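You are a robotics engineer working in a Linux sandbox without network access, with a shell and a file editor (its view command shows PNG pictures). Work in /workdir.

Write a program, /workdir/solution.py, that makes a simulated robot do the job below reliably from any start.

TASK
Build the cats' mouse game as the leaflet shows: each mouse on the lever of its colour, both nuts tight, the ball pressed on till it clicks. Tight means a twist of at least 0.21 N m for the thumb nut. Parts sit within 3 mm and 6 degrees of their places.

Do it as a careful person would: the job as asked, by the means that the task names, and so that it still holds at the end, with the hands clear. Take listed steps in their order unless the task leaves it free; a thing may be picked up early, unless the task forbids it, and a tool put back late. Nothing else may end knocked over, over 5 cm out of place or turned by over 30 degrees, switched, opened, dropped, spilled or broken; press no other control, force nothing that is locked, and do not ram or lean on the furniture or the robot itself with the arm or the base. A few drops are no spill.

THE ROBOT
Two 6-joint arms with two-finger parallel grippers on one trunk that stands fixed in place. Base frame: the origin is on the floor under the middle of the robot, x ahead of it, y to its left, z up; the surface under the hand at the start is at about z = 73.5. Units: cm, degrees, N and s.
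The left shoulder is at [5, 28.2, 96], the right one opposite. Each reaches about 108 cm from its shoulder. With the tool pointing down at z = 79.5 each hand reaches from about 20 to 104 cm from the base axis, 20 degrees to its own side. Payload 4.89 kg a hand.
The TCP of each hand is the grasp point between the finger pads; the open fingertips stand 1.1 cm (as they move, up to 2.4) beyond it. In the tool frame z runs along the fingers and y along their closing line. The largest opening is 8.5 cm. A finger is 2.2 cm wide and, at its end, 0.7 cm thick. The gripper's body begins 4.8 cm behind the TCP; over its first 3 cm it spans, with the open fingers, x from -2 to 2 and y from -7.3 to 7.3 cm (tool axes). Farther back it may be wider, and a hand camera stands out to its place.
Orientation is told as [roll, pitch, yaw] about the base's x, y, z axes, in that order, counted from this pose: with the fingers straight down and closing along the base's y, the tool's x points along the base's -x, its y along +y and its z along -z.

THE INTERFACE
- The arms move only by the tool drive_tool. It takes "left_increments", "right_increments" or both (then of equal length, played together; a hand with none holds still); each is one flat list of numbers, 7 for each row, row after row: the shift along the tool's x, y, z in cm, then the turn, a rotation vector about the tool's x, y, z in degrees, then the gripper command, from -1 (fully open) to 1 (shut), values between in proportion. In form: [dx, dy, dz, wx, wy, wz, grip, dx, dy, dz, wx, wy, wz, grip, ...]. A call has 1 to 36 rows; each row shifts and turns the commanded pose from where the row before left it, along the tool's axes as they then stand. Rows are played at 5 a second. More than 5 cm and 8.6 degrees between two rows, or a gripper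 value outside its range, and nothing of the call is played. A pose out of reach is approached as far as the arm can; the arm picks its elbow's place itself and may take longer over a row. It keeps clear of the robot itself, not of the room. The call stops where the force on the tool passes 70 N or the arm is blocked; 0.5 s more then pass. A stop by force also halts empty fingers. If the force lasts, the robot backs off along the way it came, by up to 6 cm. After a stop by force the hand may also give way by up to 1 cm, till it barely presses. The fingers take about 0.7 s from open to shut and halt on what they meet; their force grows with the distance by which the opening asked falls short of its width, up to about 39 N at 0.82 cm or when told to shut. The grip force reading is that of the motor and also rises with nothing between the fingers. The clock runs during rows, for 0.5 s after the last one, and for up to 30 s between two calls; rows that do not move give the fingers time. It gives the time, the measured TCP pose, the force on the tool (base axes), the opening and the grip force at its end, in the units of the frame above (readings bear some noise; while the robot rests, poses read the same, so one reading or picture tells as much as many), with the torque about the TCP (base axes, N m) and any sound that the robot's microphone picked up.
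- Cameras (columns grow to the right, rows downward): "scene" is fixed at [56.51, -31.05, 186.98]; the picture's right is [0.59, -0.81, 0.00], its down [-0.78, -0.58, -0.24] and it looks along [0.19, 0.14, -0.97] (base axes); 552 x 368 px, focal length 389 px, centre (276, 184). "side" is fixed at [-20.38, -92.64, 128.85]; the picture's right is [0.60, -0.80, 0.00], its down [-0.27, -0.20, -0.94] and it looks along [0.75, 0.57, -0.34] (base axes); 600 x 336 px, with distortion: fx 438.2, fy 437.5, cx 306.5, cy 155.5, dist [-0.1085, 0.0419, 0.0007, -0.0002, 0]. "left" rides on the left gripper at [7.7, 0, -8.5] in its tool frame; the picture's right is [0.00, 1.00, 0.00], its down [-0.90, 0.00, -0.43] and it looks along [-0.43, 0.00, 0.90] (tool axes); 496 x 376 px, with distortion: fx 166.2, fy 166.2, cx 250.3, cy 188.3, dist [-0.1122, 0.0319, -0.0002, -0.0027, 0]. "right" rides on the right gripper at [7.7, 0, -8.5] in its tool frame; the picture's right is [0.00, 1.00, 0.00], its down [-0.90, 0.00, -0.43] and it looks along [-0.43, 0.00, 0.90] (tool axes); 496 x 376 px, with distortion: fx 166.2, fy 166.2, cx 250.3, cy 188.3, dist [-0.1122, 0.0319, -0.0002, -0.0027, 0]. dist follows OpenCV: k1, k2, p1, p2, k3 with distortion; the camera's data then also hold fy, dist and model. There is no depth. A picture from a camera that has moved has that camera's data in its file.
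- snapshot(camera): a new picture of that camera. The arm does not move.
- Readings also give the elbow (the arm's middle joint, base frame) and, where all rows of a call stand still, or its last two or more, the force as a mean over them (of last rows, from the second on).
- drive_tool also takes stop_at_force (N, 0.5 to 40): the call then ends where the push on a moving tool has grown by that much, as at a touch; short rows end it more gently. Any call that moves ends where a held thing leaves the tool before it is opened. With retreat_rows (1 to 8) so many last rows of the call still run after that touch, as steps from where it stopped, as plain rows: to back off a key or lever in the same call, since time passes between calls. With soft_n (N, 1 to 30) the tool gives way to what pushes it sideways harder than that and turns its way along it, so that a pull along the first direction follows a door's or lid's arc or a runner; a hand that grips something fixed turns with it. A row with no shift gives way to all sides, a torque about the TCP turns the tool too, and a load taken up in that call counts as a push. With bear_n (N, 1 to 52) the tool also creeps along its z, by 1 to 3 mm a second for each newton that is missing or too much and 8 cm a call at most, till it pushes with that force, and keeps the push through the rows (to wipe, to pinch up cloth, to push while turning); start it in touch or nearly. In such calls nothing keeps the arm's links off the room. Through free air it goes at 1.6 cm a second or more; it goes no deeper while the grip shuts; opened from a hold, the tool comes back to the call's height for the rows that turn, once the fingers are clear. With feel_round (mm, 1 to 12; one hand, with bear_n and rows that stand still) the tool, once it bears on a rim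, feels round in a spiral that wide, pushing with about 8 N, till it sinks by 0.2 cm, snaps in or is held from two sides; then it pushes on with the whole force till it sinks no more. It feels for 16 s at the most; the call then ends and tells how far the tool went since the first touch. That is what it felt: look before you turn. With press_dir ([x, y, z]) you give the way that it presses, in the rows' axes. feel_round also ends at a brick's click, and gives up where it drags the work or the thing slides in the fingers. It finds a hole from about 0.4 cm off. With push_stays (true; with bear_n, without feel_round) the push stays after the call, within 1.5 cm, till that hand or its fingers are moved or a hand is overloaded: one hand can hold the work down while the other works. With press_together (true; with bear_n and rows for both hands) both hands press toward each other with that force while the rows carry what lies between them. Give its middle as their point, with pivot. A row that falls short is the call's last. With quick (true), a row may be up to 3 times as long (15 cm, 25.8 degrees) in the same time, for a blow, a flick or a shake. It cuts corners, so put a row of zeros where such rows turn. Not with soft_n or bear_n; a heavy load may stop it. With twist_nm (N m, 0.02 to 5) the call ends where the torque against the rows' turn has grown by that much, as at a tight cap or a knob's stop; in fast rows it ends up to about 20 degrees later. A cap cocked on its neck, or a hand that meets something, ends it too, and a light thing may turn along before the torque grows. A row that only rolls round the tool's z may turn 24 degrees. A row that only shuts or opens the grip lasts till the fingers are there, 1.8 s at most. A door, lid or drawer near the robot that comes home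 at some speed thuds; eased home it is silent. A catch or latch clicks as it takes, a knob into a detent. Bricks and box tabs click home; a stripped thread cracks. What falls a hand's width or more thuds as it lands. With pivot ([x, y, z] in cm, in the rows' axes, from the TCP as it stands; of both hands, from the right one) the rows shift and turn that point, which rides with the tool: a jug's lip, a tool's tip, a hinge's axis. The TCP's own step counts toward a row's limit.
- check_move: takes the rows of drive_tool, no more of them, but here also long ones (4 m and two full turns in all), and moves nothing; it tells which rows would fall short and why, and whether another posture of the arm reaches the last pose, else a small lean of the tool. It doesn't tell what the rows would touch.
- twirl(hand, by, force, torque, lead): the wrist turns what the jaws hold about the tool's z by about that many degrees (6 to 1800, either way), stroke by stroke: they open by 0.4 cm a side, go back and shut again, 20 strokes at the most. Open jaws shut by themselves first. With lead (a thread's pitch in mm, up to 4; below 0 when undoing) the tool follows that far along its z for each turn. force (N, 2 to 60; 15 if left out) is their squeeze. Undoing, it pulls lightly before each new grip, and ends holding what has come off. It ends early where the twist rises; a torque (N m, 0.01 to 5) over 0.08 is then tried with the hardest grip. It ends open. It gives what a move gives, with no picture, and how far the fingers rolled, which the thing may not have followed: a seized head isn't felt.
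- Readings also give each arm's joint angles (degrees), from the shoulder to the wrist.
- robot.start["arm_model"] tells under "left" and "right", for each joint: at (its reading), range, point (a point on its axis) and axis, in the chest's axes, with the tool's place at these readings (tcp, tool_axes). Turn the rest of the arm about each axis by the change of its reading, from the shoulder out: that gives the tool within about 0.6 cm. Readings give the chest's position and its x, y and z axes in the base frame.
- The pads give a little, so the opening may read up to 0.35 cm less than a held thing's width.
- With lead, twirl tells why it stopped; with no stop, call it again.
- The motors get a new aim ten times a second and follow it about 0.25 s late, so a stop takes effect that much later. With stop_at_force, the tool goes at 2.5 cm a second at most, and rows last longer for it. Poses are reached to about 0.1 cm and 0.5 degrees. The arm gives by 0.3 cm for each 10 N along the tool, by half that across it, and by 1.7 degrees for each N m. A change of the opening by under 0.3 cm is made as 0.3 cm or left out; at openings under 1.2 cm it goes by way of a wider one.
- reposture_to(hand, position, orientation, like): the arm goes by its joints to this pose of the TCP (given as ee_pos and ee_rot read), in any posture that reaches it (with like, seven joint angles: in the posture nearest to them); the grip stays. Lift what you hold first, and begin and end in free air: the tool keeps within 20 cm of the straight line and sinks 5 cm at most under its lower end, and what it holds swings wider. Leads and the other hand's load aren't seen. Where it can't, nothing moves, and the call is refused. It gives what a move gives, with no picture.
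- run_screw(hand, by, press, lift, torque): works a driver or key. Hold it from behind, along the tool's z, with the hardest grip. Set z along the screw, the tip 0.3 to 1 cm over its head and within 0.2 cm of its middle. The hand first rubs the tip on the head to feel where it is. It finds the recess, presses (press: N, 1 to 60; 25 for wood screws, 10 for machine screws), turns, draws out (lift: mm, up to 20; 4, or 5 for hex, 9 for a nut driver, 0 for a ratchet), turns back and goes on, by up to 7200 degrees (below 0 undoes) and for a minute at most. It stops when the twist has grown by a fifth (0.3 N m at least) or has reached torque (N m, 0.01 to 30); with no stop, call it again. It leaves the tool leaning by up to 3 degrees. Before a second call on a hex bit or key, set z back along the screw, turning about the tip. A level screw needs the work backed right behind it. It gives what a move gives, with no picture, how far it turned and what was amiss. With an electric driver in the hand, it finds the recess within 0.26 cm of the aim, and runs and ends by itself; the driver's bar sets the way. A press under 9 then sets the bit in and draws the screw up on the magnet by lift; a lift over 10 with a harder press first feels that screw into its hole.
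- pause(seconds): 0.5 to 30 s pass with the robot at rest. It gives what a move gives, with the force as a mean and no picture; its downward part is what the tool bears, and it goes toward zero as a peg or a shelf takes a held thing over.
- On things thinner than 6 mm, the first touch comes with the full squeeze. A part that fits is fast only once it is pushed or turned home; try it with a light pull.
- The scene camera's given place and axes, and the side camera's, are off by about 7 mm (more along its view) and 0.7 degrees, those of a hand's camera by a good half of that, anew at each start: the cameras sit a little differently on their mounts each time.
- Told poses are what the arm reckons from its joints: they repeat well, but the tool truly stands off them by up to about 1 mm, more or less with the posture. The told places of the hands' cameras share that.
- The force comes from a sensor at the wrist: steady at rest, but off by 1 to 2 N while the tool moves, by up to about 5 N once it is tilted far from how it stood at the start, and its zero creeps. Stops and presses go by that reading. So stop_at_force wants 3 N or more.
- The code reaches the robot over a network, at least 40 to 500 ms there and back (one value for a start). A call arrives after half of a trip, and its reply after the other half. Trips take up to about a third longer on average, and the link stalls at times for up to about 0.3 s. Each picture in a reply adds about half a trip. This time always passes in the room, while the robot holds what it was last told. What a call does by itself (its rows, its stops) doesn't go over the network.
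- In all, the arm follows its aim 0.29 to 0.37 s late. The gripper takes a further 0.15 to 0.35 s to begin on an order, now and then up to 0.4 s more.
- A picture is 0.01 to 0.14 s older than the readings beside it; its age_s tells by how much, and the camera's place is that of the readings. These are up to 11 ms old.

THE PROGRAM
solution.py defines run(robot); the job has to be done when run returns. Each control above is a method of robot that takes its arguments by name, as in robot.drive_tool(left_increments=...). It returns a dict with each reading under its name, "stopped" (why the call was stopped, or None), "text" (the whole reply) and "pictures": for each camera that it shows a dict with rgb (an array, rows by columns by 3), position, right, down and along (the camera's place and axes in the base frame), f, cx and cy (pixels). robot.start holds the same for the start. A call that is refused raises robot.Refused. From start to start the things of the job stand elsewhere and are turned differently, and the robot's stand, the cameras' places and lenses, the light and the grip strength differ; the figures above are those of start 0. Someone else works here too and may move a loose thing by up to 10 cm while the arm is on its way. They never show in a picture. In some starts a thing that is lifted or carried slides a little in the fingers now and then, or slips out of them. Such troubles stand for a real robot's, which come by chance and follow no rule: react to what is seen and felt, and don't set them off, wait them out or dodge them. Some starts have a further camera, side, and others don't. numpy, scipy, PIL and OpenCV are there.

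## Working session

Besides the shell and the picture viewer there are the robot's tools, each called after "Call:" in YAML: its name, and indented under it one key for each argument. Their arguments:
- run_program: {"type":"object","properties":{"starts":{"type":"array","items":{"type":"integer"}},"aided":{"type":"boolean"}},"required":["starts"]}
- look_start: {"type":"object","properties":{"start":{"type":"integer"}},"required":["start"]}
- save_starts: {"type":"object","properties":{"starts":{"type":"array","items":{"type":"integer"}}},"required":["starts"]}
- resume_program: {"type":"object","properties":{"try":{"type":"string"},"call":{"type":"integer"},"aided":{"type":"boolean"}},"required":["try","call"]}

Start 0 reads:
time: 0.0
left_ee_pos: [58.8, 24.51, 105.6]
left_ee_rot: [0.0, 0.0, 0.0]
left_ft_force: [0.0, 0.0, 0.0]
left_moment: [0.0, 0.0, 0.0]
left_width: 8.51
left_gripper_force: 0.0
left_joint angles: [4.3, 7.6, 0.0, 94.6, 102.3, 90.0, 4.3]
left_elbow: [11.6, 40.91, 138.09]
right_ee_pos: [60.88, -26.27, 106.99]
right_ee_rot: [0.0, 0.1, 0.0]
right_ft_force: [0.0, 0.0, 0.0]
right_moment: [0.0, 0.0, 0.0]
right_width: 8.51
right_gripper_force: 0.0
right_joint angles: [2.4, 9.4, 0.0, 90.5, 99.8, 90.0, 2.4]
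right_elbow: [12.91, -40.98, 137.91]
chest position: [-0.01, -0.01, 95.99]
chest axes: [[1.0, -0.0004, 0.0], [0.0004, 1.0, 0.0], [0.0, 0.0, 1.0]]
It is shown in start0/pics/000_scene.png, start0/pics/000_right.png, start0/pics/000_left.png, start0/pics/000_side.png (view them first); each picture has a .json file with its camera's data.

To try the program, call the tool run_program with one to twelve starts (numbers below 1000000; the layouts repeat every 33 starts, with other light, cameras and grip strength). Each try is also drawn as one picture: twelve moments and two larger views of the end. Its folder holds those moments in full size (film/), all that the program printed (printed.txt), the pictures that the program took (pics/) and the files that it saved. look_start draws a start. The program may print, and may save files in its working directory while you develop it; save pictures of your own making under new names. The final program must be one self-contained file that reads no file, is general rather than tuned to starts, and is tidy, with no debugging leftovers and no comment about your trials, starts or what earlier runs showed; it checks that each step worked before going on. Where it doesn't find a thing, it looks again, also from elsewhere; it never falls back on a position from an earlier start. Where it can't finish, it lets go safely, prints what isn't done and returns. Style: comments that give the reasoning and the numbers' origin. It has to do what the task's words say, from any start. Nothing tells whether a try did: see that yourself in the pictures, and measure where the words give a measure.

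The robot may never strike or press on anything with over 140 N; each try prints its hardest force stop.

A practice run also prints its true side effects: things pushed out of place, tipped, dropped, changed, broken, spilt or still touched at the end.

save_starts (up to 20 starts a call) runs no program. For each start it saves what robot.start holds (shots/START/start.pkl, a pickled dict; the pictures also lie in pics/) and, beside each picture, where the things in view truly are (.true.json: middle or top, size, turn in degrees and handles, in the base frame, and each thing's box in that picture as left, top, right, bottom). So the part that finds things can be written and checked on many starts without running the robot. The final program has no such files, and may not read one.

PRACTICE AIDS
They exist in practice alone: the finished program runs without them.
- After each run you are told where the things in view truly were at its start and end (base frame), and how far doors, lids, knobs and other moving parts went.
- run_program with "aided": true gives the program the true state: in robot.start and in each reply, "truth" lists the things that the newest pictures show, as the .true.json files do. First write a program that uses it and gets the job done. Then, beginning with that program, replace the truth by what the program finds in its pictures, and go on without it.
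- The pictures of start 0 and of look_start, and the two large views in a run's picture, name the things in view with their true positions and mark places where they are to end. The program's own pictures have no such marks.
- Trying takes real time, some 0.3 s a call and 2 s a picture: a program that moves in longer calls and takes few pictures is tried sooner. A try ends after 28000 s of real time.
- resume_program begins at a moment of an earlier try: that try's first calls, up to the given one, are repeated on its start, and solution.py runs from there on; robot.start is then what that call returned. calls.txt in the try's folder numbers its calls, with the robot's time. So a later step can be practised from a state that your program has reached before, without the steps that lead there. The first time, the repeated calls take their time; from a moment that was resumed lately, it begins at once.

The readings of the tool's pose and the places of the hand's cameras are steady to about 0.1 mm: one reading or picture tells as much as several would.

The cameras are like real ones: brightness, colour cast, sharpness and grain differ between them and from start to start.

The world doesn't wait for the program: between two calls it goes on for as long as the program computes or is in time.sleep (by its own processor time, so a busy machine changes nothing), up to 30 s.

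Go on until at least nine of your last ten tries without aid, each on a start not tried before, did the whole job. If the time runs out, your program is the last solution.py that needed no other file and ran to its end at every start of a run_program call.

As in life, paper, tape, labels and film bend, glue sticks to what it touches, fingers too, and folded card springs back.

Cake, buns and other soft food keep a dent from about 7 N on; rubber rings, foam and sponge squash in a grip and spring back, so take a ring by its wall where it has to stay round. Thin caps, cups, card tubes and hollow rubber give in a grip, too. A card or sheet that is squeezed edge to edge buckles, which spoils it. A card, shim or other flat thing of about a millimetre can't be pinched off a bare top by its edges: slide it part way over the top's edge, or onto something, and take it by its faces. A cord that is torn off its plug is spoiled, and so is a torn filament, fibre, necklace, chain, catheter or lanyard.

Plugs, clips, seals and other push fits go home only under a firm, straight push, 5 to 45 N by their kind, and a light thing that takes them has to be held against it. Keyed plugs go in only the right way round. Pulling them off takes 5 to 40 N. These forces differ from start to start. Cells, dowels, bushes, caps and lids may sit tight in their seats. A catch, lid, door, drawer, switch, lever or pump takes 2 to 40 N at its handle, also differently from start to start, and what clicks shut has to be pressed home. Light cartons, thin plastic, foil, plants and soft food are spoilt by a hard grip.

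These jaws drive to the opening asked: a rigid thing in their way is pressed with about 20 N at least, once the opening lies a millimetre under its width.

```bash
cd /workdir && ls -laR . | head -50 && cat start0/pics/*.json; nproc; free -g; python3 --version; pip list 2>/dev/null
```

```text
.:
total 16
drwxr-xr-x  4 agent agent 4096 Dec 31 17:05 .
drwxr-xr-x 22 root  root  4096 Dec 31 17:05 ..
drwxr-xr-x  2 agent agent 4096 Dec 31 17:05 pics
drwxr-xr-x  3 agent agent 4096 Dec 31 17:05 start0

./pics:
total 8
drwxr-xr-x 2 agent agent 4096 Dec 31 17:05 .
drwxr-xr-x 4 agent agent 4096 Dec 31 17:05 ..

./start0:
total 12
drwxr-xr-x 3 agent agent 4096 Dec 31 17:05 .
drwxr-xr-x 4 agent agent 4096 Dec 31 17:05 ..
drwxr-xr-x 2 agent agent 4096 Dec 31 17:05 pics

./start0/pics:
total 1172
drwxr-xr-x 2 agent agent   4096 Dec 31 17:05 .
drwxr-xr-x 3 agent agent   4096 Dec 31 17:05 ..
-rw-r--r-- 1 agent agent    272 Jan  1  1970 000_left.json
-rw-r--r-- 1 agent agent 240510 Jan  1  1970 000_left.png
-rw-r--r-- 1 agent agent    275 Jan  1  1970 000_right.json
-rw-r--r-- 1 agent agent 274359 Jan  1  1970 000_right.png
-rw-r--r-- 1 agent agent    197 Jan  1  1970 000_scene.json
-rw-r--r-- 1 agent agent 361277 Jan  1  1970 000_scene.png
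-rw-r--r-- 1 agent agent    275 Jan  1  1970 000_side.json
-rw-r--r-- 1 agent agent 292184 Jan  1  1970 000_side.png
{"position": [51.12, 24.53, 114.05], "right": [0.0025, 1.0, -0.0005], "down": [0.903, -0.002, 0.4296], "along": [0.4296, -0.0015, -0.903], "f": 166.2, "cx": 250.3, "cy": 188.3, "fy": 166.2, "dist": [-0.1122, 0.0319, -0.0002, -0.0027, 0], "model": "radial", "age_s": 0.049}{"position": [53.25, -26.28, 115.45], "right": [0.0018, 1.0, 0.0005], "down": [0.9036, -0.0018, 0.4285], "along": [0.4285, -0.0003, -0.9036], "f": 166.2, "cx": 250.3, "cy": 188.3, "fy": 166.2, "dist": [-0.1122, 0.0319, -0.0002, -0.0027, 0], "model": "radial", "age_s": 0.031}{"position": [56.51, -31.05, 186.98], "right": [0.5931, -0.8051, 0.0], "down": [-0.7821, -0.5761, -0.2375], "along": [0.1912, 0.1408, -0.9714], "f": 388.7, "cx": 276.0, "cy": 184.0, "age_s": 0.038}{"position": [-20.38, -92.64, 128.85], "right": [0.603, -0.7977, 0.0], "down": [-0.2694, -0.2037, -0.9412], "along": [0.7508, 0.5676, -0.3378], "f": 438.2, "cx": 306.5, "cy": 155.5, "fy": 437.5, "dist": [-0.1085, 0.0419, 0.0007, -0.0002, 0], "model": "radial", "age_s": 0.05}2
               total        used        free      shared  buff/cache   available
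Mem:               3           0           3           0           0           3
Swap:              0           0           0
Python 3.13.15
```

View /workdir/start0/pics/000_scene.png

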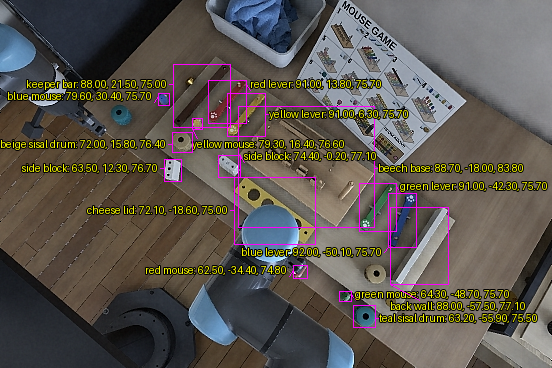

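View /workdir/start0/pics/000_right.png

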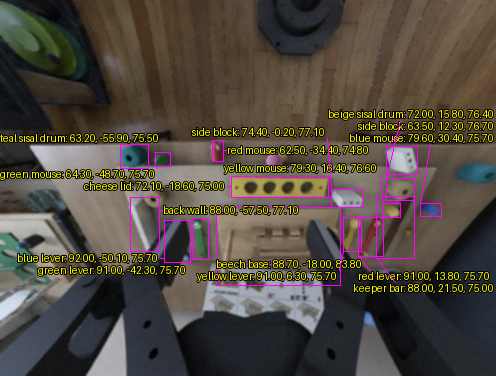

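View /workdir/start0/pics/000_left.png

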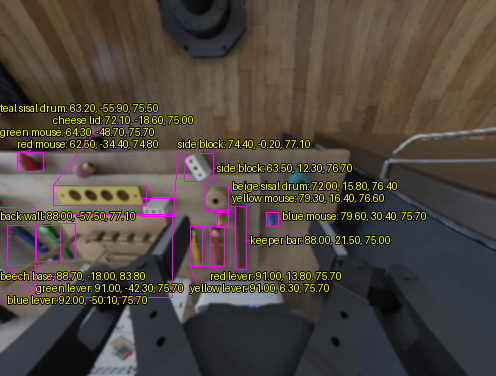

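View /workdir/start0/pics/000_side.png

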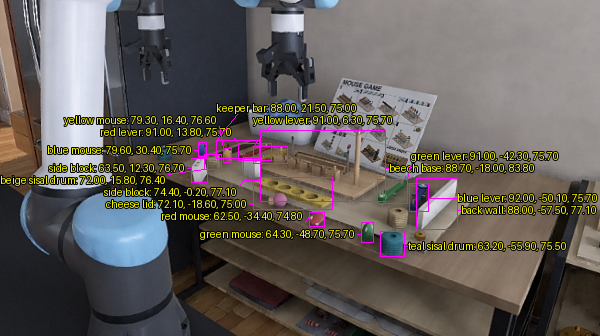

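Call:
save_starts:
  starts: [0,1,2,3,4,5,6,7,8,9,10,11,12,13,14,15,16,17,18,19]

```text
shots/0: start.pkl, pics/000_scene.true.json, pics/000_right.true.json, pics/000_left.true.json, pics/000_side.true.json
shots/1: start.pkl, pics/000_scene.true.json, pics/000_right.true.json, pics/000_left.true.json, pics/000_side.true.json
shots/2: start.pkl, pics/000_scene.true.json, pics/000_right.true.json, pics/000_left.true.json, pics/000_side.true.json
shots/3: start.pkl, pics/000_scene.true.json, pics/000_right.true.json, pics/000_left.true.json, pics/000_side.true.json
shots/4: start.pkl, pics/000_scene.true.json, pics/000_right.true.json, pics/000_left.true.json, pics/000_side.true.json
shots/5: start.pkl, pics/000_scene.true.json, pics/000_right.true.json, pics/000_left.true.json, pics/000_side.true.json
shots/6: start.pkl, pics/000_scene.true.json, pics/000_right.true.json, pics/000_left.true.json, pics/000_side.true.json
shots/7: start.pkl, pics/000_scene.true.json, pics/000_right.true.json, pics/000_left.true.json, pics/000_side.true.json
shots/8: start.pkl, pics/000_scene.true.json, pics/000_right.true.json, pics/000_left.true.json, pics/000_side.true.json
shots/9: start.pkl, pics/000_scene.true.json, pics/000_right.true.json, pics/000_left.true.json, pics/000_side.true.json
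shots/10: start.pkl, pics/000_scene.true.json, pics/000_right.true.json, pics/000_left.true.json, pics/000_side.true.json
shots/11: start.pkl, pics/000_scene.true.json, pics/000_right.true.json, pics/000_left.true.json, pics/000_side.true.json
shots/12: start.pkl, pics/000_scene.true.json, pics/000_right.true.json, pics/000_left.true.json, pics/000_side.true.json
shots/13: start.pkl, pics/000_scene.true.json, pics/000_right.true.json, pics/000_left.true.json, pics/000_side.true.json
shots/14: start.pkl, pics/000_scene.true.json, pics/000_right.true.json, pics/000_left.true.json, pics/000_side.true.json
shots/15: start.pkl, pics/000_scene.true.json, pics/000_right.true.json, pics/000_left.true.json, pics/000_side.true.json
shots/16: start.pkl, pics/000_scene.true.json, pics/000_right.true.json, pics/000_left.true.json, pics/000_side.true.json
shots/17: start.pkl, pics/000_scene.true.json, pics/000_right.true.json, pics/000_left.true.json, pics/000_side.true.json
shots/18: start.pkl, pics/000_scene.true.json, pics/000_right.true.json, pics/000_left.true.json, pics/000_side.true.json
shots/19: start.pkl, pics/000_scene.true.json, pics/000_right.true.json, pics/000_left.true.json, pics/000_side.true.json
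```

```bash
cd /workdir && python3 -c "
import numpy, scipy, cv2, PIL
print(numpy.__version__, scipy.__version__, cv2.__version__, PIL.__version__)
import pkgutil
print([m.name for m in pkgutil.iter_modules() if 'site-packages' in str(m.module_finder)])"
```

```text
2.3.5 1.16.1 4.12.0 12.3.0
['OpenGL', 'PIL', 'absl', 'etils', 'fsspec', 'glfw', 'importlib_resources', 'mujoco', 'numpy', 'scipy', 'typing_extensions', 'zipp']
```

```bash
cd /workdir && ls shots/0 shots/0/pics && cat shots/0/pics/000_scene.true.json; echo; python3 -c "
import pickle
d=pickle.load(open('shots/0/start.pkl','rb'))
for k,v in d.items():
    if k=='pictures':
        for c,p in v.items(): print(c,{a:(b if a!='rgb' else b.shape) for a,b in p.items()})
    else: print(k,repr(v))
"
```

```text
shots/0:
pics
start.pkl

shots/0/pics:
000_left.json
000_left.png
000_left.true.json
000_right.json
000_right.png
000_right.true.json
000_scene.json
000_scene.png
000_scene.true.json
000_side.json
000_side.png
000_side.true.json
{"time_s": 0.0, "things": [{"name": "beech base", "centre": [88.7, -18.0, 83.8], "size": [36.0, 20.0, 18.8], "yaw": -90.0, "tilt": 0, "foot_top_z": [74.4, 93.2], "box": [238, 106, 374, 227]}, {"name": "red lever", "centre": [91.0, 13.8, 75.7], "size": [4.2, 16.6, 2.7], "yaw": -90.0, "tilt": 0, "foot_top_z": [74.4, 77.1], "box": [208, 80, 246, 123]}, {"name": "red mouse", "centre": [62.5, -34.4, 74.8], "size": [2.7, 2.7, 4.5], "yaw": -85.0, "tilt": 92, "foot_top_z": [72.8, 76.8], "box": [293, 265, 307, 278]}, {"name": "yellow lever", "centre": [91.0, 6.3, 75.7], "size": [4.2, 16.6, 2.7], "yaw": -90.0, "tilt": 0, "foot_top_z": [74.4, 77.1], "box": [227, 93, 265, 136]}, {"name": "yellow mouse", "centre": [79.3, 16.4, 76.6], "size": [2.7, 2.7, 4.5], "yaw": 163.0, "tilt": 0, "foot_top_z":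 [74.4, 78.9], "box": [192, 118, 202, 129]}, {"name": "green lever", "centre": [91.0, -42.3, 75.7], "size": [4.2, 16.6, 2.7], "yaw": -90.0, "tilt": 0, "foot_top_z": [74.4, 77.1], "box": [359, 183, 396, 231]}, {"name": "green mouse", "centre": [64.3, -48.7, 75.7], "size": [2.7, 2.7, 4.5], "yaw": 166.0, "tilt": 0, "foot_top_z": [73.5, 78.0], "box": [339, 291, 351, 301]}, {"name": "blue lever", "centre": [92.0, -50.1, 75.7], "size": [4.2, 16.6, 2.7], "yaw": 102.0, "tilt": 0, "foot_top_z": [74.4, 77.1], "box": [388, 193, 416, 247]}, {"name": "blue mouse", "centre": [79.6, 30.4, 75.7], "size": [2.7, 2.7, 4.5], "yaw": -68.0, "tilt": 0, "foot_top_z": [73.5, 78.0], "box": [158, 93, 169, 105]}, {"name": "keeper bar", "centre": [88.0, 21.5, 75.0], "size": [25.0, 2.4, 1.2], "yaw": 0.0, "tilt": 0, "foot_top_z": [74.4, 75.6], "box": [173, 64, 230, 127]}, {"name": "back wall", "centre": [88.0, -57.5, 77.1], "size": [25.0, 1.6, 5.5], "yaw": 0.0, "tilt": 0, "foot_top_z": [74.4, 79.9], "box": [390, 207, 448, 284]}, {"name": "side block", "centre": [63.5, 12.3, 76.7], "size": [2.4, 5.6, 5.5], "yaw": 120.0, "tilt": 9, "foot_top_z": [73.5, 79.9], "box": [164, 159, 181, 181]}, {"name": "side block", "centre": [74.4, -0.2, 77.1], "size": [2.4, 5.6, 5.5], "yaw": 0.0, "tilt": 0, "foot_top_z": [74.4, 79.9], "box": [218, 155, 240, 177]}, {"name": "cheese lid", "centre": [72.1, -18.6, 75.0], "size": [25.6, 5.6, 1.2], "yaw": -90.0, "tilt": 0, "foot_top_z": [74.4, 75.6], "box": [234, 177, 315, 244]}, {"name": "beige sisal drum", "centre": [72.0, 15.8, 76.4], "size": [5.2, 5.2, 4.0], "yaw": -180.0, "tilt": 0, "foot_top_z": [74.4, 78.4], "box": [172, 132, 192, 152]}, {"name": "teal sisal drum", "centre": [63.2, -55.9, 75.5], "size": [5.2, 5.2, 4.0], "yaw": 96.0, "tilt": 0, "foot_top_z": [73.5, 77.5],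 "box": [353, 305, 375, 327]}]}
stopped None
text 'time: 0.0\nleft_ee_pos: [58.8, 24.51, 105.6]\nleft_ee_rot: [0.0, 0.0, 0.0]\nleft_ft_force: [0.0, 0.0, 0.0]\nleft_moment: [0.0, 0.0, 0.0]\nleft_width: 8.51\nleft_gripper_force: 0.0\nleft_joint angles: [4.3, 7.6, 0.0, 94.6, 102.3, 90.0, 4.3]\nleft_elbow: [11.6, 40.91, 138.09]\nright_ee_pos: [60.88, -26.27, 106.99]\nright_ee_rot: [0.0, 0.1, 0.0]\nright_ft_force: [0.0, 0.0, 0.0]\nright_moment: [0.0, 0.0, 0.0]\nright_width: 8.51\nright_gripper_force: 0.0\nright_joint angles: [2.4, 9.4, 0.0, 90.5, 99.8, 90.0, 2.4]\nright_elbow: [12.91, -40.98, 137.91]\nchest position: [-0.01, -0.01, 95.99]\nchest axes: [[1.0, -0.0004, 0.0], [0.0004, 1.0, 0.0], [0.0, 0.0, 1.0]]'
time 0.0
left_ee_pos [58.8, 24.51, 105.6]
left_ee_rot [0.0, 0.0, 0.0]
left_ft_force [0.0, 0.0, 0.0]
left_moment [0.0, 0.0, 0.0]
left_width 8.51
left_gripper_force 0.0
left_joint angles [4.3, 7.6, 0.0, 94.6, 102.3, 90.0, 4.3]
left_elbow [11.6, 40.91, 138.09]
right_ee_pos [60.88, -26.27, 106.99]
right_ee_rot [0.0, 0.1, 0.0]
right_ft_force [0.0, 0.0, 0.0]
right_moment [0.0, 0.0, 0.0]
right_width 8.51
right_gripper_force 0.0
right_joint angles [2.4, 9.4, 0.0, 90.5, 99.8, 90.0, 2.4]
right_elbow [12.91, -40.98, 137.91]
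chest position [-0.01, -0.01, 95.99]
chest axes [[1.0, -0.0004, 0.0], [0.0004, 1.0, 0.0], [0.0, 0.0, 1.0]]
scene {'position': array([ 56.51, -31.05, 186.98]), 'right': array([ 0.5931, -0.8051,  0.    ]), 'down': array([-0.7821, -0.5761, -0.2375]), 'along': array([ 0.1912,  0.1408, -0.9714]), 'f': 388.7, 'cx': 276.0, 'cy': 184.0, 'age_s': 0.038, 'rgb': (368, 552, 3)}
right {'position': array([ 53.25, -26.28, 115.45]), 'right': array([1.8e-03, 1.0e+00, 5.0e-04]), 'down': array([ 0.9036, -0.0018,  0.4285]), 'along': array([ 4.285e-01, -3.000e-04, -9.036e-01]), 'f': 166.2, 'cx': 250.3, 'cy': 188.3, 'fy': 166.2, 'dist': array([-0.1122,  0.0319, -0.0002, -0.0027,  0.    ]), 'model': 'radial', 'age_s': 0.031, 'rgb': (376, 496, 3)}
left {'position': array([ 51.12,  24.53, 114.05]), 'right': array([ 2.5e-03,  1.0e+00, -5.0e-04]), 'down': array([ 0.903 , -0.002 ,  0.4296]), 'along': array([ 0.4296, -0.0015, -0.903 ]), 'f': 166.2, 'cx': 250.3, 'cy': 188.3, 'fy': 166.2, 'dist': array([-0.1122,  0.0319, -0.0002, -0.0027,  0.    ]), 'model': 'radial', 'age_s': 0.049, 'rgb': (376, 496, 3)}
side {'position': array([-20.38, -92.64, 128.85]), 'right': array([ 0.603 , -0.7977,  0.    ]), 'down': array([-0.2694, -0.2037, -0.9412]), 'along': array([ 0.7508,  0.5676, -0.3378]), 'f': 438.2, 'cx': 306.5, 'cy': 155.5, 'fy': 437.5, 'dist': array([-0.1085,  0.0419,  0.0007, -0.0002,  0.    ]), 'model': 'radial', 'age_s': 0.05, 'rgb': (336, 600, 3)}
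arm_model {'left': {'at': [4.34, 7.64, 0.0, 94.63, 102.32, 89.97, 4.33], 'range': [[-170.0, 170.0], [-95.0, 112.0], [0.0, 0.0], [2.0, 164.0], [-66.0, 273.0], [-170.0, 170.0], [-175.0, 175.0]], 'point': [[6.0, 42.0, 0.0], [4.96, 28.24, 0.0], [4.96, 28.24, 0.0], [11.58, 40.87, 42.12], [49.78, 37.97, 33.79], [48.82, 25.31, 33.79], [58.79, 24.55, 23.8]], 'axis': [[0.0, 0.0, -1.0], [0.0757, 0.9971, 0.0], [0.0, 0.0, 0.0], [0.0757, 0.9971, 0.0], [-0.0757, -0.9971, 0.0], [0.9971, -0.0757, 0.0007], [-0.0007, 0.0005, 1.0]], 'slides': [False, False, False, False, False, False, False], 'tcp': [58.8, 24.54, 9.59], 'tool_axes': [[-1.0, 0.0003, -0.0007], [0.0003, 1.0, -0.0005], [0.0007, -0.0005, -1.0]]}, 'right': {'at': [2.43, 9.37, 0.0, 90.5, 99.82, 89.98, 2.4], 'range': [[-170.0, 170.0], [-95.0, 112.0], [0.0, 0.0], [2.0, 164.0], [-66.0, 273.0], [-170.0, 170.0], [-175.0, 175.0]], 'point': [[6.0, -42.0, 0.0], [5.41, -28.21, 0.0], [5.41, -28.21, 0.0], [12.89, -41.01, 41.93], [51.47, -39.37, 35.21], [50.93, -26.68, 35.21], [60.92, -26.25, 25.2]], 'axis': [[0.0, 0.0, 1.0], [-0.0424, 0.9991, 0.0], [0.0, 0.0, 0.0], [-0.0424, 0.9991, 0.0], [0.0424, -0.9991, 0.0], [-0.9991, -0.0424, 0.0009], [-0.0009, 0.0004, -1.0]], 'slides': [False, False, False, False, False, False, False], 'tcp': [60.9, -26.25, 11.0], 'tool_axes': [[-1.0, -0.0006, 0.0009], [-0.0006, 1.0, 0.0004], [-0.0009, 0.0004, -1.0]]}}
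```

```bash
cd /workdir && mkdir -p tmp && cat > up.py <<'E'
import sys,cv2
# usage: up.py in out scale [x0 y0 x1 y1]
a=sys.argv
im=cv2.imread(a[1]); s=float(a[3])
if len(a)>4:
    x0,y0,x1,y1=map(int,a[4:8]); im=im[y0:y1,x0:x1]
cv2.imwrite(a[2],cv2.resize(im,None,fx=s,fy=s,interpolation=cv2.INTER_CUBIC))
E
python3 up.py shots/0/pics/000_scene.png tmp/a.png 4 90 0 490 368; python3 up.py shots/0/pics/000_side.png tmp/b.png 5 170 60 490 280; for i in $(seq 0 19); do python3 - <<E
import json,glob
names={}
for f in glob.glob('shots/$i/pics/*.true.json'):
    for t in json.load(open(f))['things']:
        names[(t['name'],tuple(t['centre']))]=t
print($i,len(glob.glob('shots/$i/pics/*.true.json')),sorted(set(n for n,_ in names)))
E
done
```

```text
0 4 ['back wall', 'beech base', 'beige sisal drum', 'blue lever', 'blue mouse', 'cheese lid', 'green lever', 'green mouse', 'keeper bar', 'red lever', 'red mouse', 'side block', 'teal sisal drum', 'yellow lever', 'yellow mouse']
1 4 ['back wall', 'beech base', 'beige sisal drum', 'blue lever', 'blue mouse', 'cheese lid', 'green lever', 'green mouse', 'keeper bar', 'red lever', 'red mouse', 'side block', 'teal sisal drum', 'yellow lever', 'yellow mouse']
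2 4 ['back wall', 'beech base', 'beige sisal drum', 'blue lever', 'blue mouse', 'cheese lid', 'green lever', 'green mouse', 'keeper bar', 'red lever', 'red mouse', 'side block', 'teal sisal drum', 'yellow lever', 'yellow mouse']
3 4 ['back wall', 'beech base', 'beige sisal drum', 'blue lever', 'blue mouse', 'cheese lid', 'green lever', 'green mouse', 'keeper bar', 'red lever', 'red mouse', 'side block', 'teal sisal drum', 'yellow lever', 'yellow mouse']
4 4 ['back wall', 'beech base', 'beige sisal drum', 'blue lever', 'blue mouse', 'cheese lid', 'green lever', 'green mouse', 'keeper bar', 'red lever', 'red mouse', 'side block', 'teal sisal drum', 'yellow lever', 'yellow mouse']
5 4 ['back wall', 'beech base', 'beige sisal drum', 'blue lever', 'blue mouse', 'cheese lid', 'green lever', 'green mouse', 'keeper bar', 'red lever', 'red mouse', 'side block', 'teal sisal drum', 'yellow lever', 'yellow mouse']
6 4 ['back wall', 'beech base', 'beige sisal drum', 'blue lever', 'blue mouse', 'cheese lid', 'green lever', 'green mouse', 'keeper bar', 'red lever', 'red mouse', 'side block', 'teal sisal drum', 'yellow lever', 'yellow mouse']
7 4 ['back wall', 'beech base', 'beige sisal drum', 'blue lever', 'blue mouse', 'cheese lid', 'green lever', 'green mouse', 'keeper bar', 'red lever', 'red mouse', 'side block', 'teal sisal drum', 'yellow lever', 'yellow mouse']
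8 4 ['back wall', 'beech base', 'beige sisal drum', 'blue lever', 'blue mouse', 'cheese lid', 'green lever', 'green mouse', 'keeper bar', 'red lever', 'red mouse', 'side block', 'teal sisal drum', 'yellow lever', 'yellow mouse']
9 4 ['back wall', 'beech base', 'beige sisal drum', 'blue lever', 'blue mouse', 'cheese lid', 'green lever', 'green mouse', 'keeper bar', 'red lever', 'red mouse', 'side block', 'teal sisal drum', 'yellow lever', 'yellow mouse']
10 4 ['back wall', 'beech base', 'beige sisal drum', 'blue lever', 'blue mouse', 'cheese lid', 'green lever', 'green mouse', 'keeper bar', 'red lever', 'red mouse', 'side block', 'teal sisal drum', 'yellow lever', 'yellow mouse']
11 4 ['back wall', 'beech base', 'beige sisal drum', 'blue lever', 'blue mouse', 'cheese lid', 'green lever', 'green mouse', 'keeper bar', 'red lever', 'red mouse', 'side block', 'teal sisal drum', 'yellow lever', 'yellow mouse']
12 4 ['back wall', 'beech base', 'beige sisal drum', 'blue lever', 'blue mouse', 'cheese lid', 'green lever', 'green mouse', 'keeper bar', 'red lever', 'red mouse', 'side block', 'teal sisal drum', 'yellow lever', 'yellow mouse']
13 4 ['back wall', 'beech base', 'beige sisal drum', 'blue lever', 'blue mouse', 'cheese lid', 'green lever', 'green mouse', 'keeper bar', 'red lever', 'red mouse', 'side block', 'teal sisal drum', 'yellow lever', 'yellow mouse']
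14 4 ['back wall', 'beech base', 'beige sisal drum', 'blue lever', 'blue mouse', 'cheese lid', 'green lever', 'green mouse', 'keeper bar', 'red lever', 'red mouse', 'side block', 'teal sisal drum', 'yellow lever', 'yellow mouse']
15 4 ['back wall', 'beech base', 'beige sisal drum', 'blue lever', 'blue mouse', 'cheese lid', 'green lever', 'green mouse', 'keeper bar', 'red lever', 'red mouse', 'side block', 'teal sisal drum', 'yellow lever', 'yellow mouse']
16 4 ['back wall', 'beech base', 'beige sisal drum', 'blue lever', 'blue mouse', 'cheese lid', 'green lever', 'green mouse', 'keeper bar', 'red lever', 'red mouse', 'side block', 'teal sisal drum', 'yellow lever', 'yellow mouse']
17 4 ['back wall', 'beech base', 'beige sisal drum', 'blue lever', 'blue mouse', 'cheese lid', 'green lever', 'green mouse', 'keeper bar', 'red lever', 'red mouse', 'side block', 'teal sisal drum', 'yellow lever', 'yellow mouse']
18 4 ['back wall', 'beech base', 'beige sisal drum', 'blue lever', 'blue mouse', 'cheese lid', 'green lever', 'green mouse', 'keeper bar', 'red lever', 'red mouse', 'side block', 'teal sisal drum', 'yellow lever', 'yellow mouse']
19 4 ['back wall', 'beech base', 'beige sisal drum', 'blue lever', 'blue mouse', 'cheese lid', 'green lever', 'green mouse', 'keeper bar', 'red lever', 'red mouse', 'side block', 'teal sisal drum', 'yellow lever', 'yellow mouse']
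```

View /workdir/tmp/a.png

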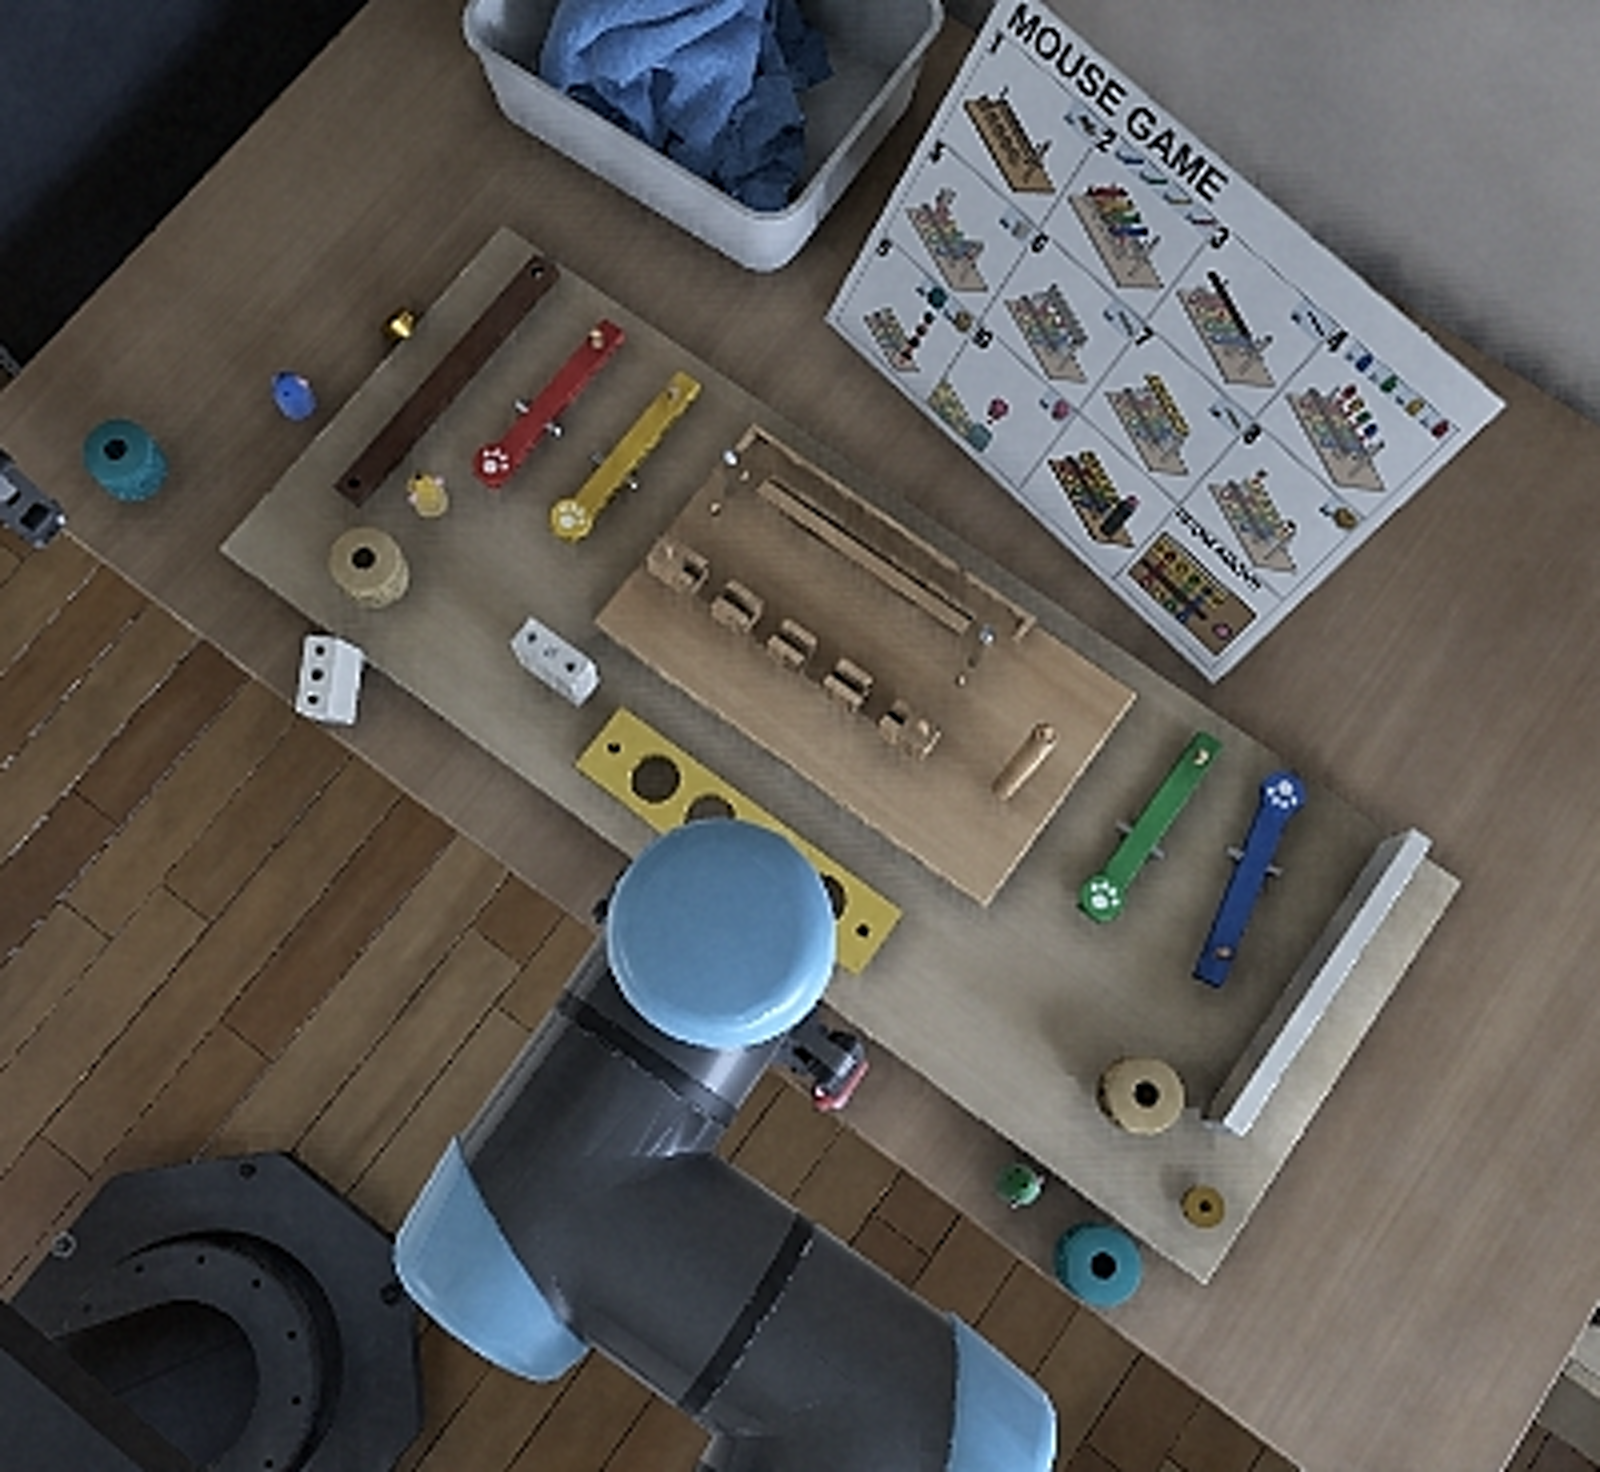

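View /workdir/tmp/b.png

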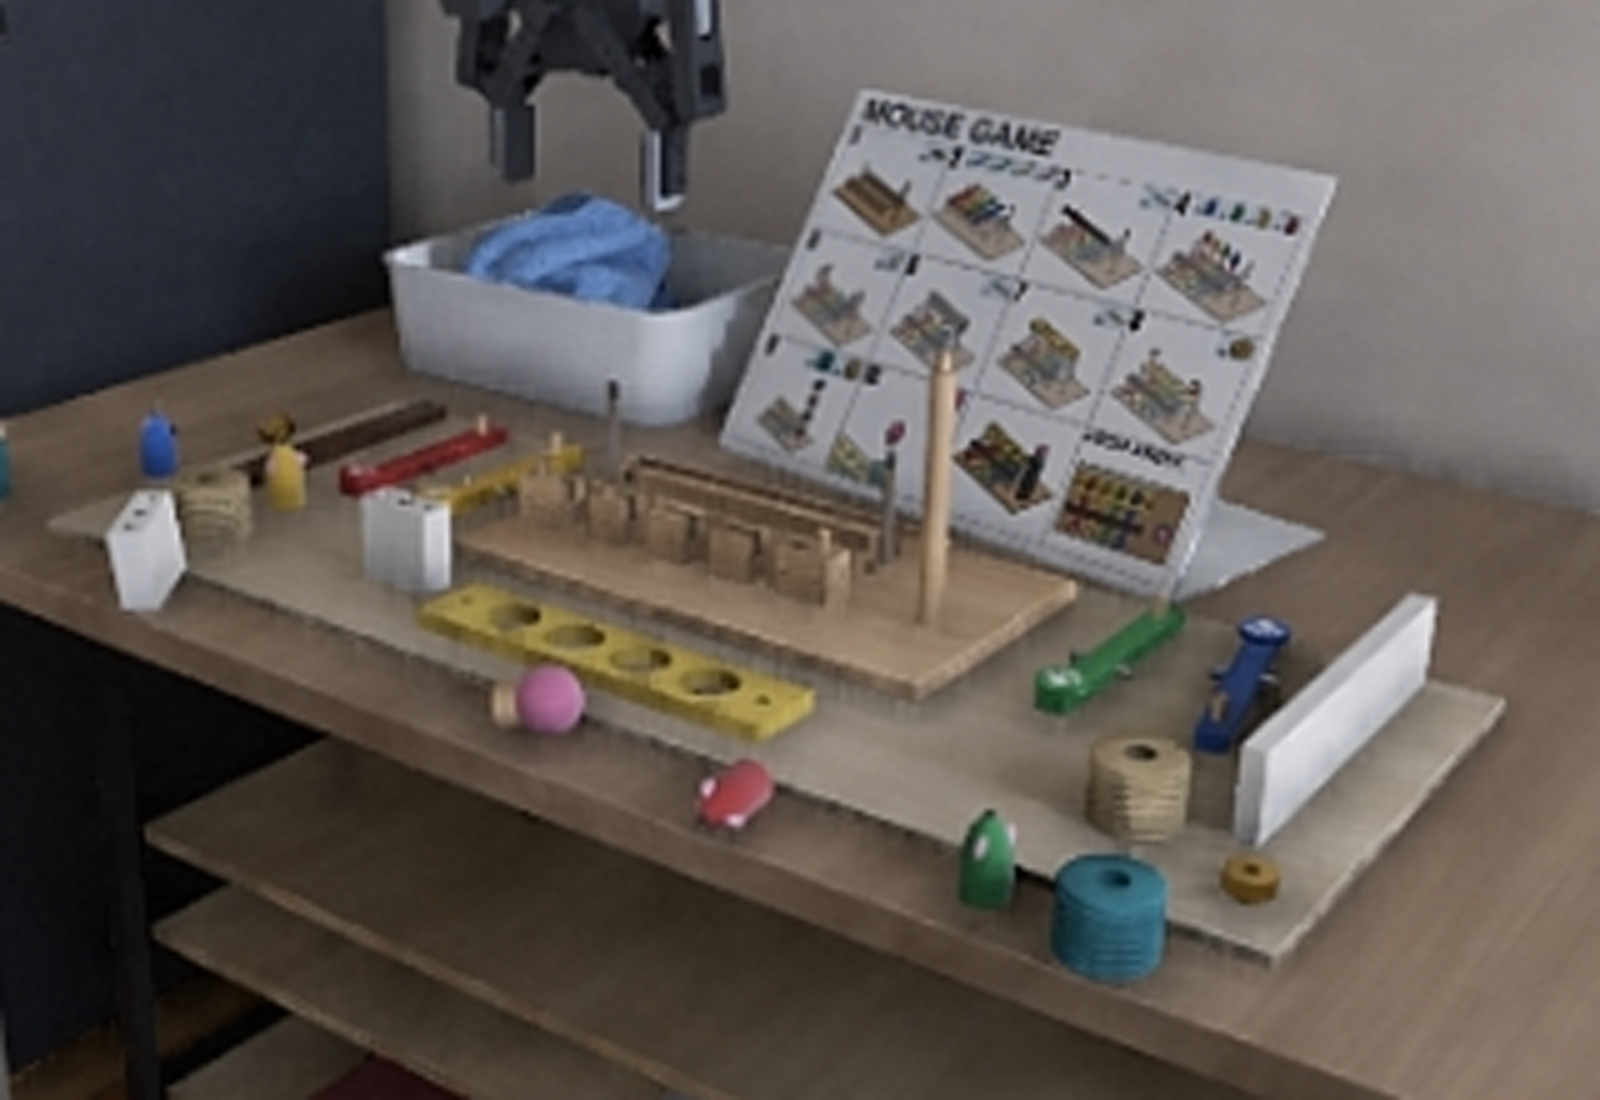

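```bash
cd /workdir && cat > things.py <<'E'
import json,glob,sys
def things(i):
    names={}
    for f in glob.glob(f'/workdir/shots/{i}/pics/*.true.json'):
        for t in json.load(open(f))['things']:
            names[(t['name'],tuple(t['centre']))]=t
    return [names[k] for k in sorted(names)]
if __name__=='__main__':
    for i in sys.argv[1:]:
        print('---',i)
        for t in things(i): print(t['name'].ljust(18),t['centre'],t['size'],t['yaw'],t['tilt'],t['foot_top_z'],{k:v for k,v in t.items() if k not in('name','centre','size','yaw','tilt','foot_top_z','box')})
E
python3 things.py 0 1 2 3 4
python3 - <<'E'
import cv2,numpy as np,pickle
for g in range(0,20,6):
    ims=[]
    for i in range(g,min(g+6,20)):
        im=cv2.imread(f'/workdir/shots/{i}/pics/000_scene.png')
        print(i,im.shape)
        im=cv2.resize(im,(828,552),interpolation=cv2.INTER_CUBIC)
        cv2.putText(im,str(i),(10,30),0,1,(0,255,255),2)
        ims.append(im)
    while len(ims)<6: ims.append(np.zeros_like(ims[0]))
    cv2.imwrite(f'/workdir/tmp/sheet{g}.png',np.vstack([np.hstack(ims[k:k+2]) for k in (0,2,4)]))
E
```

```text
--- 0
back wall          [88.0, -57.5, 77.1] [25.0, 1.6, 5.5] 0.0 0 [74.4, 79.9] {}
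beech base         [88.7, -18.0, 83.8] [36.0, 20.0, 18.8] -90.0 0 [74.4, 93.2] {}
beige sisal drum   [72.0, 15.8, 76.4] [5.2, 5.2, 4.0] -180.0 0 [74.4, 78.4] {}
blue lever         [92.0, -50.1, 75.7] [4.2, 16.6, 2.7] 102.0 0 [74.4, 77.1] {}
blue mouse         [79.6, 30.4, 75.7] [2.7, 2.7, 4.5] -68.0 0 [73.5, 78.0] {}
cheese lid         [72.1, -18.6, 75.0] [25.6, 5.6, 1.2] -90.0 0 [74.4, 75.6] {}
green lever        [91.0, -42.3, 75.7] [4.2, 16.6, 2.7] -90.0 0 [74.4, 77.1] {}
green mouse        [64.3, -48.7, 75.7] [2.7, 2.7, 4.5] 166.0 0 [73.5, 78.0] {}
keeper bar         [88.0, 21.5, 75.0] [25.0, 2.4, 1.2] 0.0 0 [74.4, 75.6] {}
red lever          [91.0, 13.8, 75.7] [4.2, 16.6, 2.7] -90.0 0 [74.4, 77.1] {}
red mouse          [62.5, -34.4, 74.8] [2.7, 2.7, 4.5] -85.0 92 [72.8, 76.8] {}
side block         [63.5, 12.3, 76.7] [2.4, 5.6, 5.5] 120.0 9 [73.5, 79.9] {}
side block         [74.4, -0.2, 77.1] [2.4, 5.6, 5.5] 0.0 0 [74.4, 79.9] {}
teal sisal drum    [63.2, -55.9, 75.5] [5.2, 5.2, 4.0] 96.0 0 [73.5, 77.5] {}
yellow lever       [91.0, 6.3, 75.7] [4.2, 16.6, 2.7] -90.0 0 [74.4, 77.1] {}
yellow mouse       [79.3, 16.4, 76.6] [2.7, 2.7, 4.5] 163.0 0 [74.4, 78.9] {}
--- 1
back wall          [89.3, -50.7, 77.1] [25.0, 1.6, 5.5] 21.0 0 [74.4, 79.9] {}
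beech base         [88.7, -8.0, 83.8] [36.0, 20.0, 18.8] -90.0 0 [74.4, 93.2] {}
beige sisal drum   [71.2, 46.3, 75.5] [5.2, 5.2, 4.0] -177.0 0 [73.5, 77.5] {}
blue lever         [91.0, -39.8, 75.7] [4.2, 16.6, 2.7] -90.0 0 [74.4, 77.1] {}
blue mouse         [89.8, 31.7, 76.6] [2.7, 2.7, 4.5] -133.0 0 [74.4, 78.9] {}
cheese lid         [72.1, -8.6, 75.0] [25.6, 5.6, 1.2] -90.0 0 [74.4, 75.6] {}
green lever        [91.0, -32.3, 75.7] [4.2, 16.6, 2.7] -90.0 0 [74.4, 77.1] {}
green mouse        [77.3, -40.2, 76.6] [2.7, 2.7, 4.5] -129.0 0 [74.4, 78.9] {}
keeper bar         [90.1, 39.7, 74.1] [25.0, 2.4, 1.2] -7.0 0 [73.5, 74.7] {}
red lever          [91.0, 23.8, 75.7] [4.2, 16.6, 2.7] -90.0 0 [74.4, 77.1] {}
red mouse          [63.2, -21.4, 75.7] [2.7, 2.7, 4.5] 62.0 0 [73.5, 78.0] {}
side block         [63.4, 7.3, 76.2] [2.4, 5.6, 5.5] 42.0 0 [73.5, 79.0] {}
side block         [74.4, 9.8, 77.1] [2.4, 5.6, 5.5] 0.0 0 [74.4, 79.9] {}
teal sisal drum    [68.9, -30.5, 76.4] [5.2, 5.2, 4.0] 127.0 0 [74.4, 78.4] {}
yellow lever       [91.0, 16.3, 75.7] [4.2, 16.6, 2.7] -90.0 0 [74.4, 77.1] {}
yellow mouse       [62.9, 27.2, 74.8] [2.7, 2.7, 4.5] -91.0 95 [72.7, 76.9] {}
--- 2
back wall          [93.0, -42.5, 77.1] [25.0, 1.6, 5.5] 0.0 0 [74.4, 79.9] {}
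beech base         [93.7, -3.0, 83.8] [36.0, 20.0, 18.8] -90.0 0 [74.4, 93.2] {}
beige sisal drum   [75.5, 50.6, 75.5] [5.2, 5.2, 4.0] -163.0 0 [73.5, 77.5] {}
blue lever         [96.0, -34.8, 75.7] [4.2, 16.6, 2.7] -90.0 0 [74.4, 77.1] {}
blue mouse         [93.9, 46.1, 75.7] [2.7, 2.7, 4.5] -136.0 0 [73.5, 78.0] {}
cheese lid         [77.1, -3.6, 75.0] [25.6, 5.6, 1.2] -90.0 0 [74.4, 75.6] {}
green lever        [96.0, -27.3, 75.7] [4.2, 16.6, 2.7] -90.0 0 [74.4, 77.1] {}
green mouse        [81.2, -39.0, 76.6] [2.7, 2.7, 4.5] -95.0 0 [74.4, 78.9] {}
keeper bar         [93.8, 38.1, 75.0] [25.0, 2.4, 1.2] 1.0 0 [74.4, 75.6] {}
red lever          [96.0, 28.8, 75.7] [4.2, 16.6, 2.7] -90.0 0 [74.4, 77.1] {}
red mouse          [68.1, -46.1, 75.7] [2.7, 2.7, 4.5] -65.0 0 [73.5, 78.0] {}
side block         [73.9, 14.8, 77.1] [2.4, 5.6, 5.5] 0.0 0 [74.4, 79.9] {}
side block         [79.4, 14.8, 77.1] [2.4, 5.6, 5.5] 0.0 0 [74.4, 79.9] {}
teal sisal drum    [70.5, -23.8, 76.2] [5.2, 5.2, 4.0] -133.0 18 [73.1, 79.2] {}
yellow lever       [96.0, 21.3, 75.7] [4.2, 16.6, 2.7] -90.0 0 [74.4, 77.1] {}
yellow mouse       [69.6, 23.3, 75.7] [2.7, 2.7, 4.5] -158.0 0 [73.5, 78.0] {}
--- 3
back wall          [88.0, -52.5, 77.1] [25.0, 1.6, 5.5] 0.0 0 [74.4, 79.9] {}
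beech base         [88.7, -13.0, 83.8] [36.0, 20.0, 18.8] -90.0 0 [74.4, 93.2] {}
beige sisal drum   [64.0, 19.1, 76.0] [5.2, 5.2, 4.0] 171.0 11 [73.4, 78.5] {}
blue lever         [91.0, -44.8, 75.7] [4.2, 16.6, 2.7] -90.0 0 [74.4, 77.1] {}
blue mouse         [78.2, 11.3, 76.6] [2.7, 2.7, 4.5] -90.0 0 [74.4, 78.9] {}
cheese lid         [72.1, -13.6, 75.0] [25.6, 5.6, 1.2] -90.0 0 [74.4, 75.6] {}
green lever        [91.0, -37.3, 75.7] [4.2, 16.6, 2.7] -90.0 0 [74.4, 77.1] {}
green mouse        [77.0, -44.9, 76.6] [2.7, 2.7, 4.5] -94.0 0 [74.4, 78.9] {}
keeper bar         [88.0, 26.5, 75.0] [25.0, 2.4, 1.2] 0.0 0 [74.4, 75.6] {}
red lever          [91.0, 18.8, 75.7] [4.2, 16.6, 2.7] -90.0 0 [74.4, 77.1] {}
red mouse          [64.1, -20.3, 75.7] [2.7, 2.7, 4.5] -164.0 0 [73.5, 78.0] {}
side block         [64.2, -13.6, 76.8] [2.4, 5.6, 5.5] -62.0 11 [73.5, 80.0] {}
side block         [74.4, 4.8, 77.1] [2.4, 5.6, 5.5] 0.0 0 [74.4, 79.9] {}
teal sisal drum    [64.2, -32.6, 76.0] [5.2, 5.2, 4.0] -21.0 12 [73.3, 78.6] {}
yellow lever       [91.0, 11.3, 75.7] [4.2, 16.6, 2.7] -90.0 0 [74.4, 77.1] {}
yellow mouse       [70.4, 23.4, 76.6] [2.7, 2.7, 4.5] -116.0 0 [74.4, 78.9] {}
--- 4
back wall          [90.0, -34.7, 77.1] [25.0, 1.6, 5.5] -3.0 0 [74.4, 79.9] {}
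beech base         [88.7, 2.0, 83.8] [36.0, 20.0, 18.8] -90.0 0 [74.4, 93.2] {}
beige sisal drum   [65.1, 36.8, 76.1] [5.2, 5.2, 4.0] -158.0 15 [73.3, 78.9] {}
blue lever         [91.0, -29.8, 75.7] [4.2, 16.6, 2.7] -90.0 0 [74.4, 77.1] {}
blue mouse         [75.5, 46.6, 76.6] [2.7, 2.7, 4.5] 126.0 0 [74.4, 78.9] {}
cheese lid         [72.1, 1.4, 75.0] [25.6, 5.6, 1.2] -90.0 0 [74.4, 75.6] {}
green lever        [91.0, -22.3, 75.7] [4.2, 16.6, 2.7] -90.0 0 [74.4, 77.1] {}
green mouse        [71.3, -40.3, 76.6] [2.7, 2.7, 4.5] -119.0 0 [74.4, 78.9] {}
keeper bar         [88.0, 41.5, 75.0] [25.0, 2.4, 1.2] 0.0 0 [74.4, 75.6] {}
red lever          [91.0, 33.8, 75.7] [4.2, 16.6, 2.7] -90.0 0 [74.4, 77.1] {}
red mouse          [78.2, -22.3, 76.6] [2.7, 2.7, 4.5] -90.0 0 [74.4, 78.9] {}
side block         [61.4, -12.9, 74.7] [2.4, 5.6, 5.5] -165.0 90 [73.5, 75.9] {}
side block         [74.4, 19.8, 77.1] [2.4, 5.6, 5.5] 0.0 0 [74.4, 79.9] {}
teal sisal drum    [67.9, -24.6, 76.4] [5.2, 5.2, 4.0] 94.0 0 [74.4, 78.4] {}
yellow lever       [91.0, 26.3, 75.7] [4.2, 16.6, 2.7] -90.0 0 [74.4, 77.1] {}
yellow mouse       [81.0, 46.1, 76.6] [2.7, 2.7, 4.5] -17.0 0 [74.4, 78.9] {}
0 (368, 552, 3)
1 (368, 552, 3)
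2 (368, 552, 3)
3 (368, 552, 3)
4 (368, 552, 3)
5 (368, 552, 3)
6 (368, 552, 3)
7 (368, 552, 3)
8 (368, 552, 3)
9 (368, 552, 3)
10 (368, 552, 3)
11 (368, 552, 3)
12 (368, 552, 3)
13 (368, 552, 3)
14 (368, 552, 3)
15 (368, 552, 3)
16 (368, 552, 3)
17 (368, 552, 3)
18 (368, 552, 3)
19 (368, 552, 3)
```

Call:
save_starts:
  starts: [20,21,22,23,24,25,26,27,28,29,30,31,32]

```text
shots/20: start.pkl, pics/000_scene.true.json, pics/000_right.true.json, pics/000_left.true.json, pics/000_side.true.json
shots/21: start.pkl, pics/000_scene.true.json, pics/000_right.true.json, pics/000_left.true.json, pics/000_side.true.json
shots/22: start.pkl, pics/000_scene.true.json, pics/000_right.true.json, pics/000_left.true.json, pics/000_side.true.json
shots/23: start.pkl, pics/000_scene.true.json, pics/000_right.true.json, pics/000_left.true.json, pics/000_side.true.json
shots/24: start.pkl, pics/000_scene.true.json, pics/000_right.true.json, pics/000_left.true.json, pics/000_side.true.json
shots/25: start.pkl, pics/000_scene.true.json, pics/000_right.true.json, pics/000_left.true.json, pics/000_side.true.json
shots/26: start.pkl, pics/000_scene.true.json, pics/000_right.true.json, pics/000_left.true.json, pics/000_side.true.json
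shots/27: start.pkl, pics/000_scene.true.json, pics/000_right.true.json, pics/000_left.true.json, pics/000_side.true.json
shots/28: start.pkl, pics/000_scene.true.json, pics/000_right.true.json, pics/000_left.true.json, pics/000_side.true.json
shots/29: start.pkl, pics/000_scene.true.json, pics/000_right.true.json, pics/000_left.true.json, pics/000_side.true.json
shots/30: start.pkl, pics/000_scene.true.json, pics/000_right.true.json, pics/000_left.true.json, pics/000_side.true.json
shots/31: start.pkl, pics/000_scene.true.json, pics/000_right.true.json, pics/000_left.true.json, pics/000_side.true.json
shots/32: start.pkl, pics/000_scene.true.json, pics/000_right.true.json, pics/000_left.true.json, pics/000_side.true.json
```

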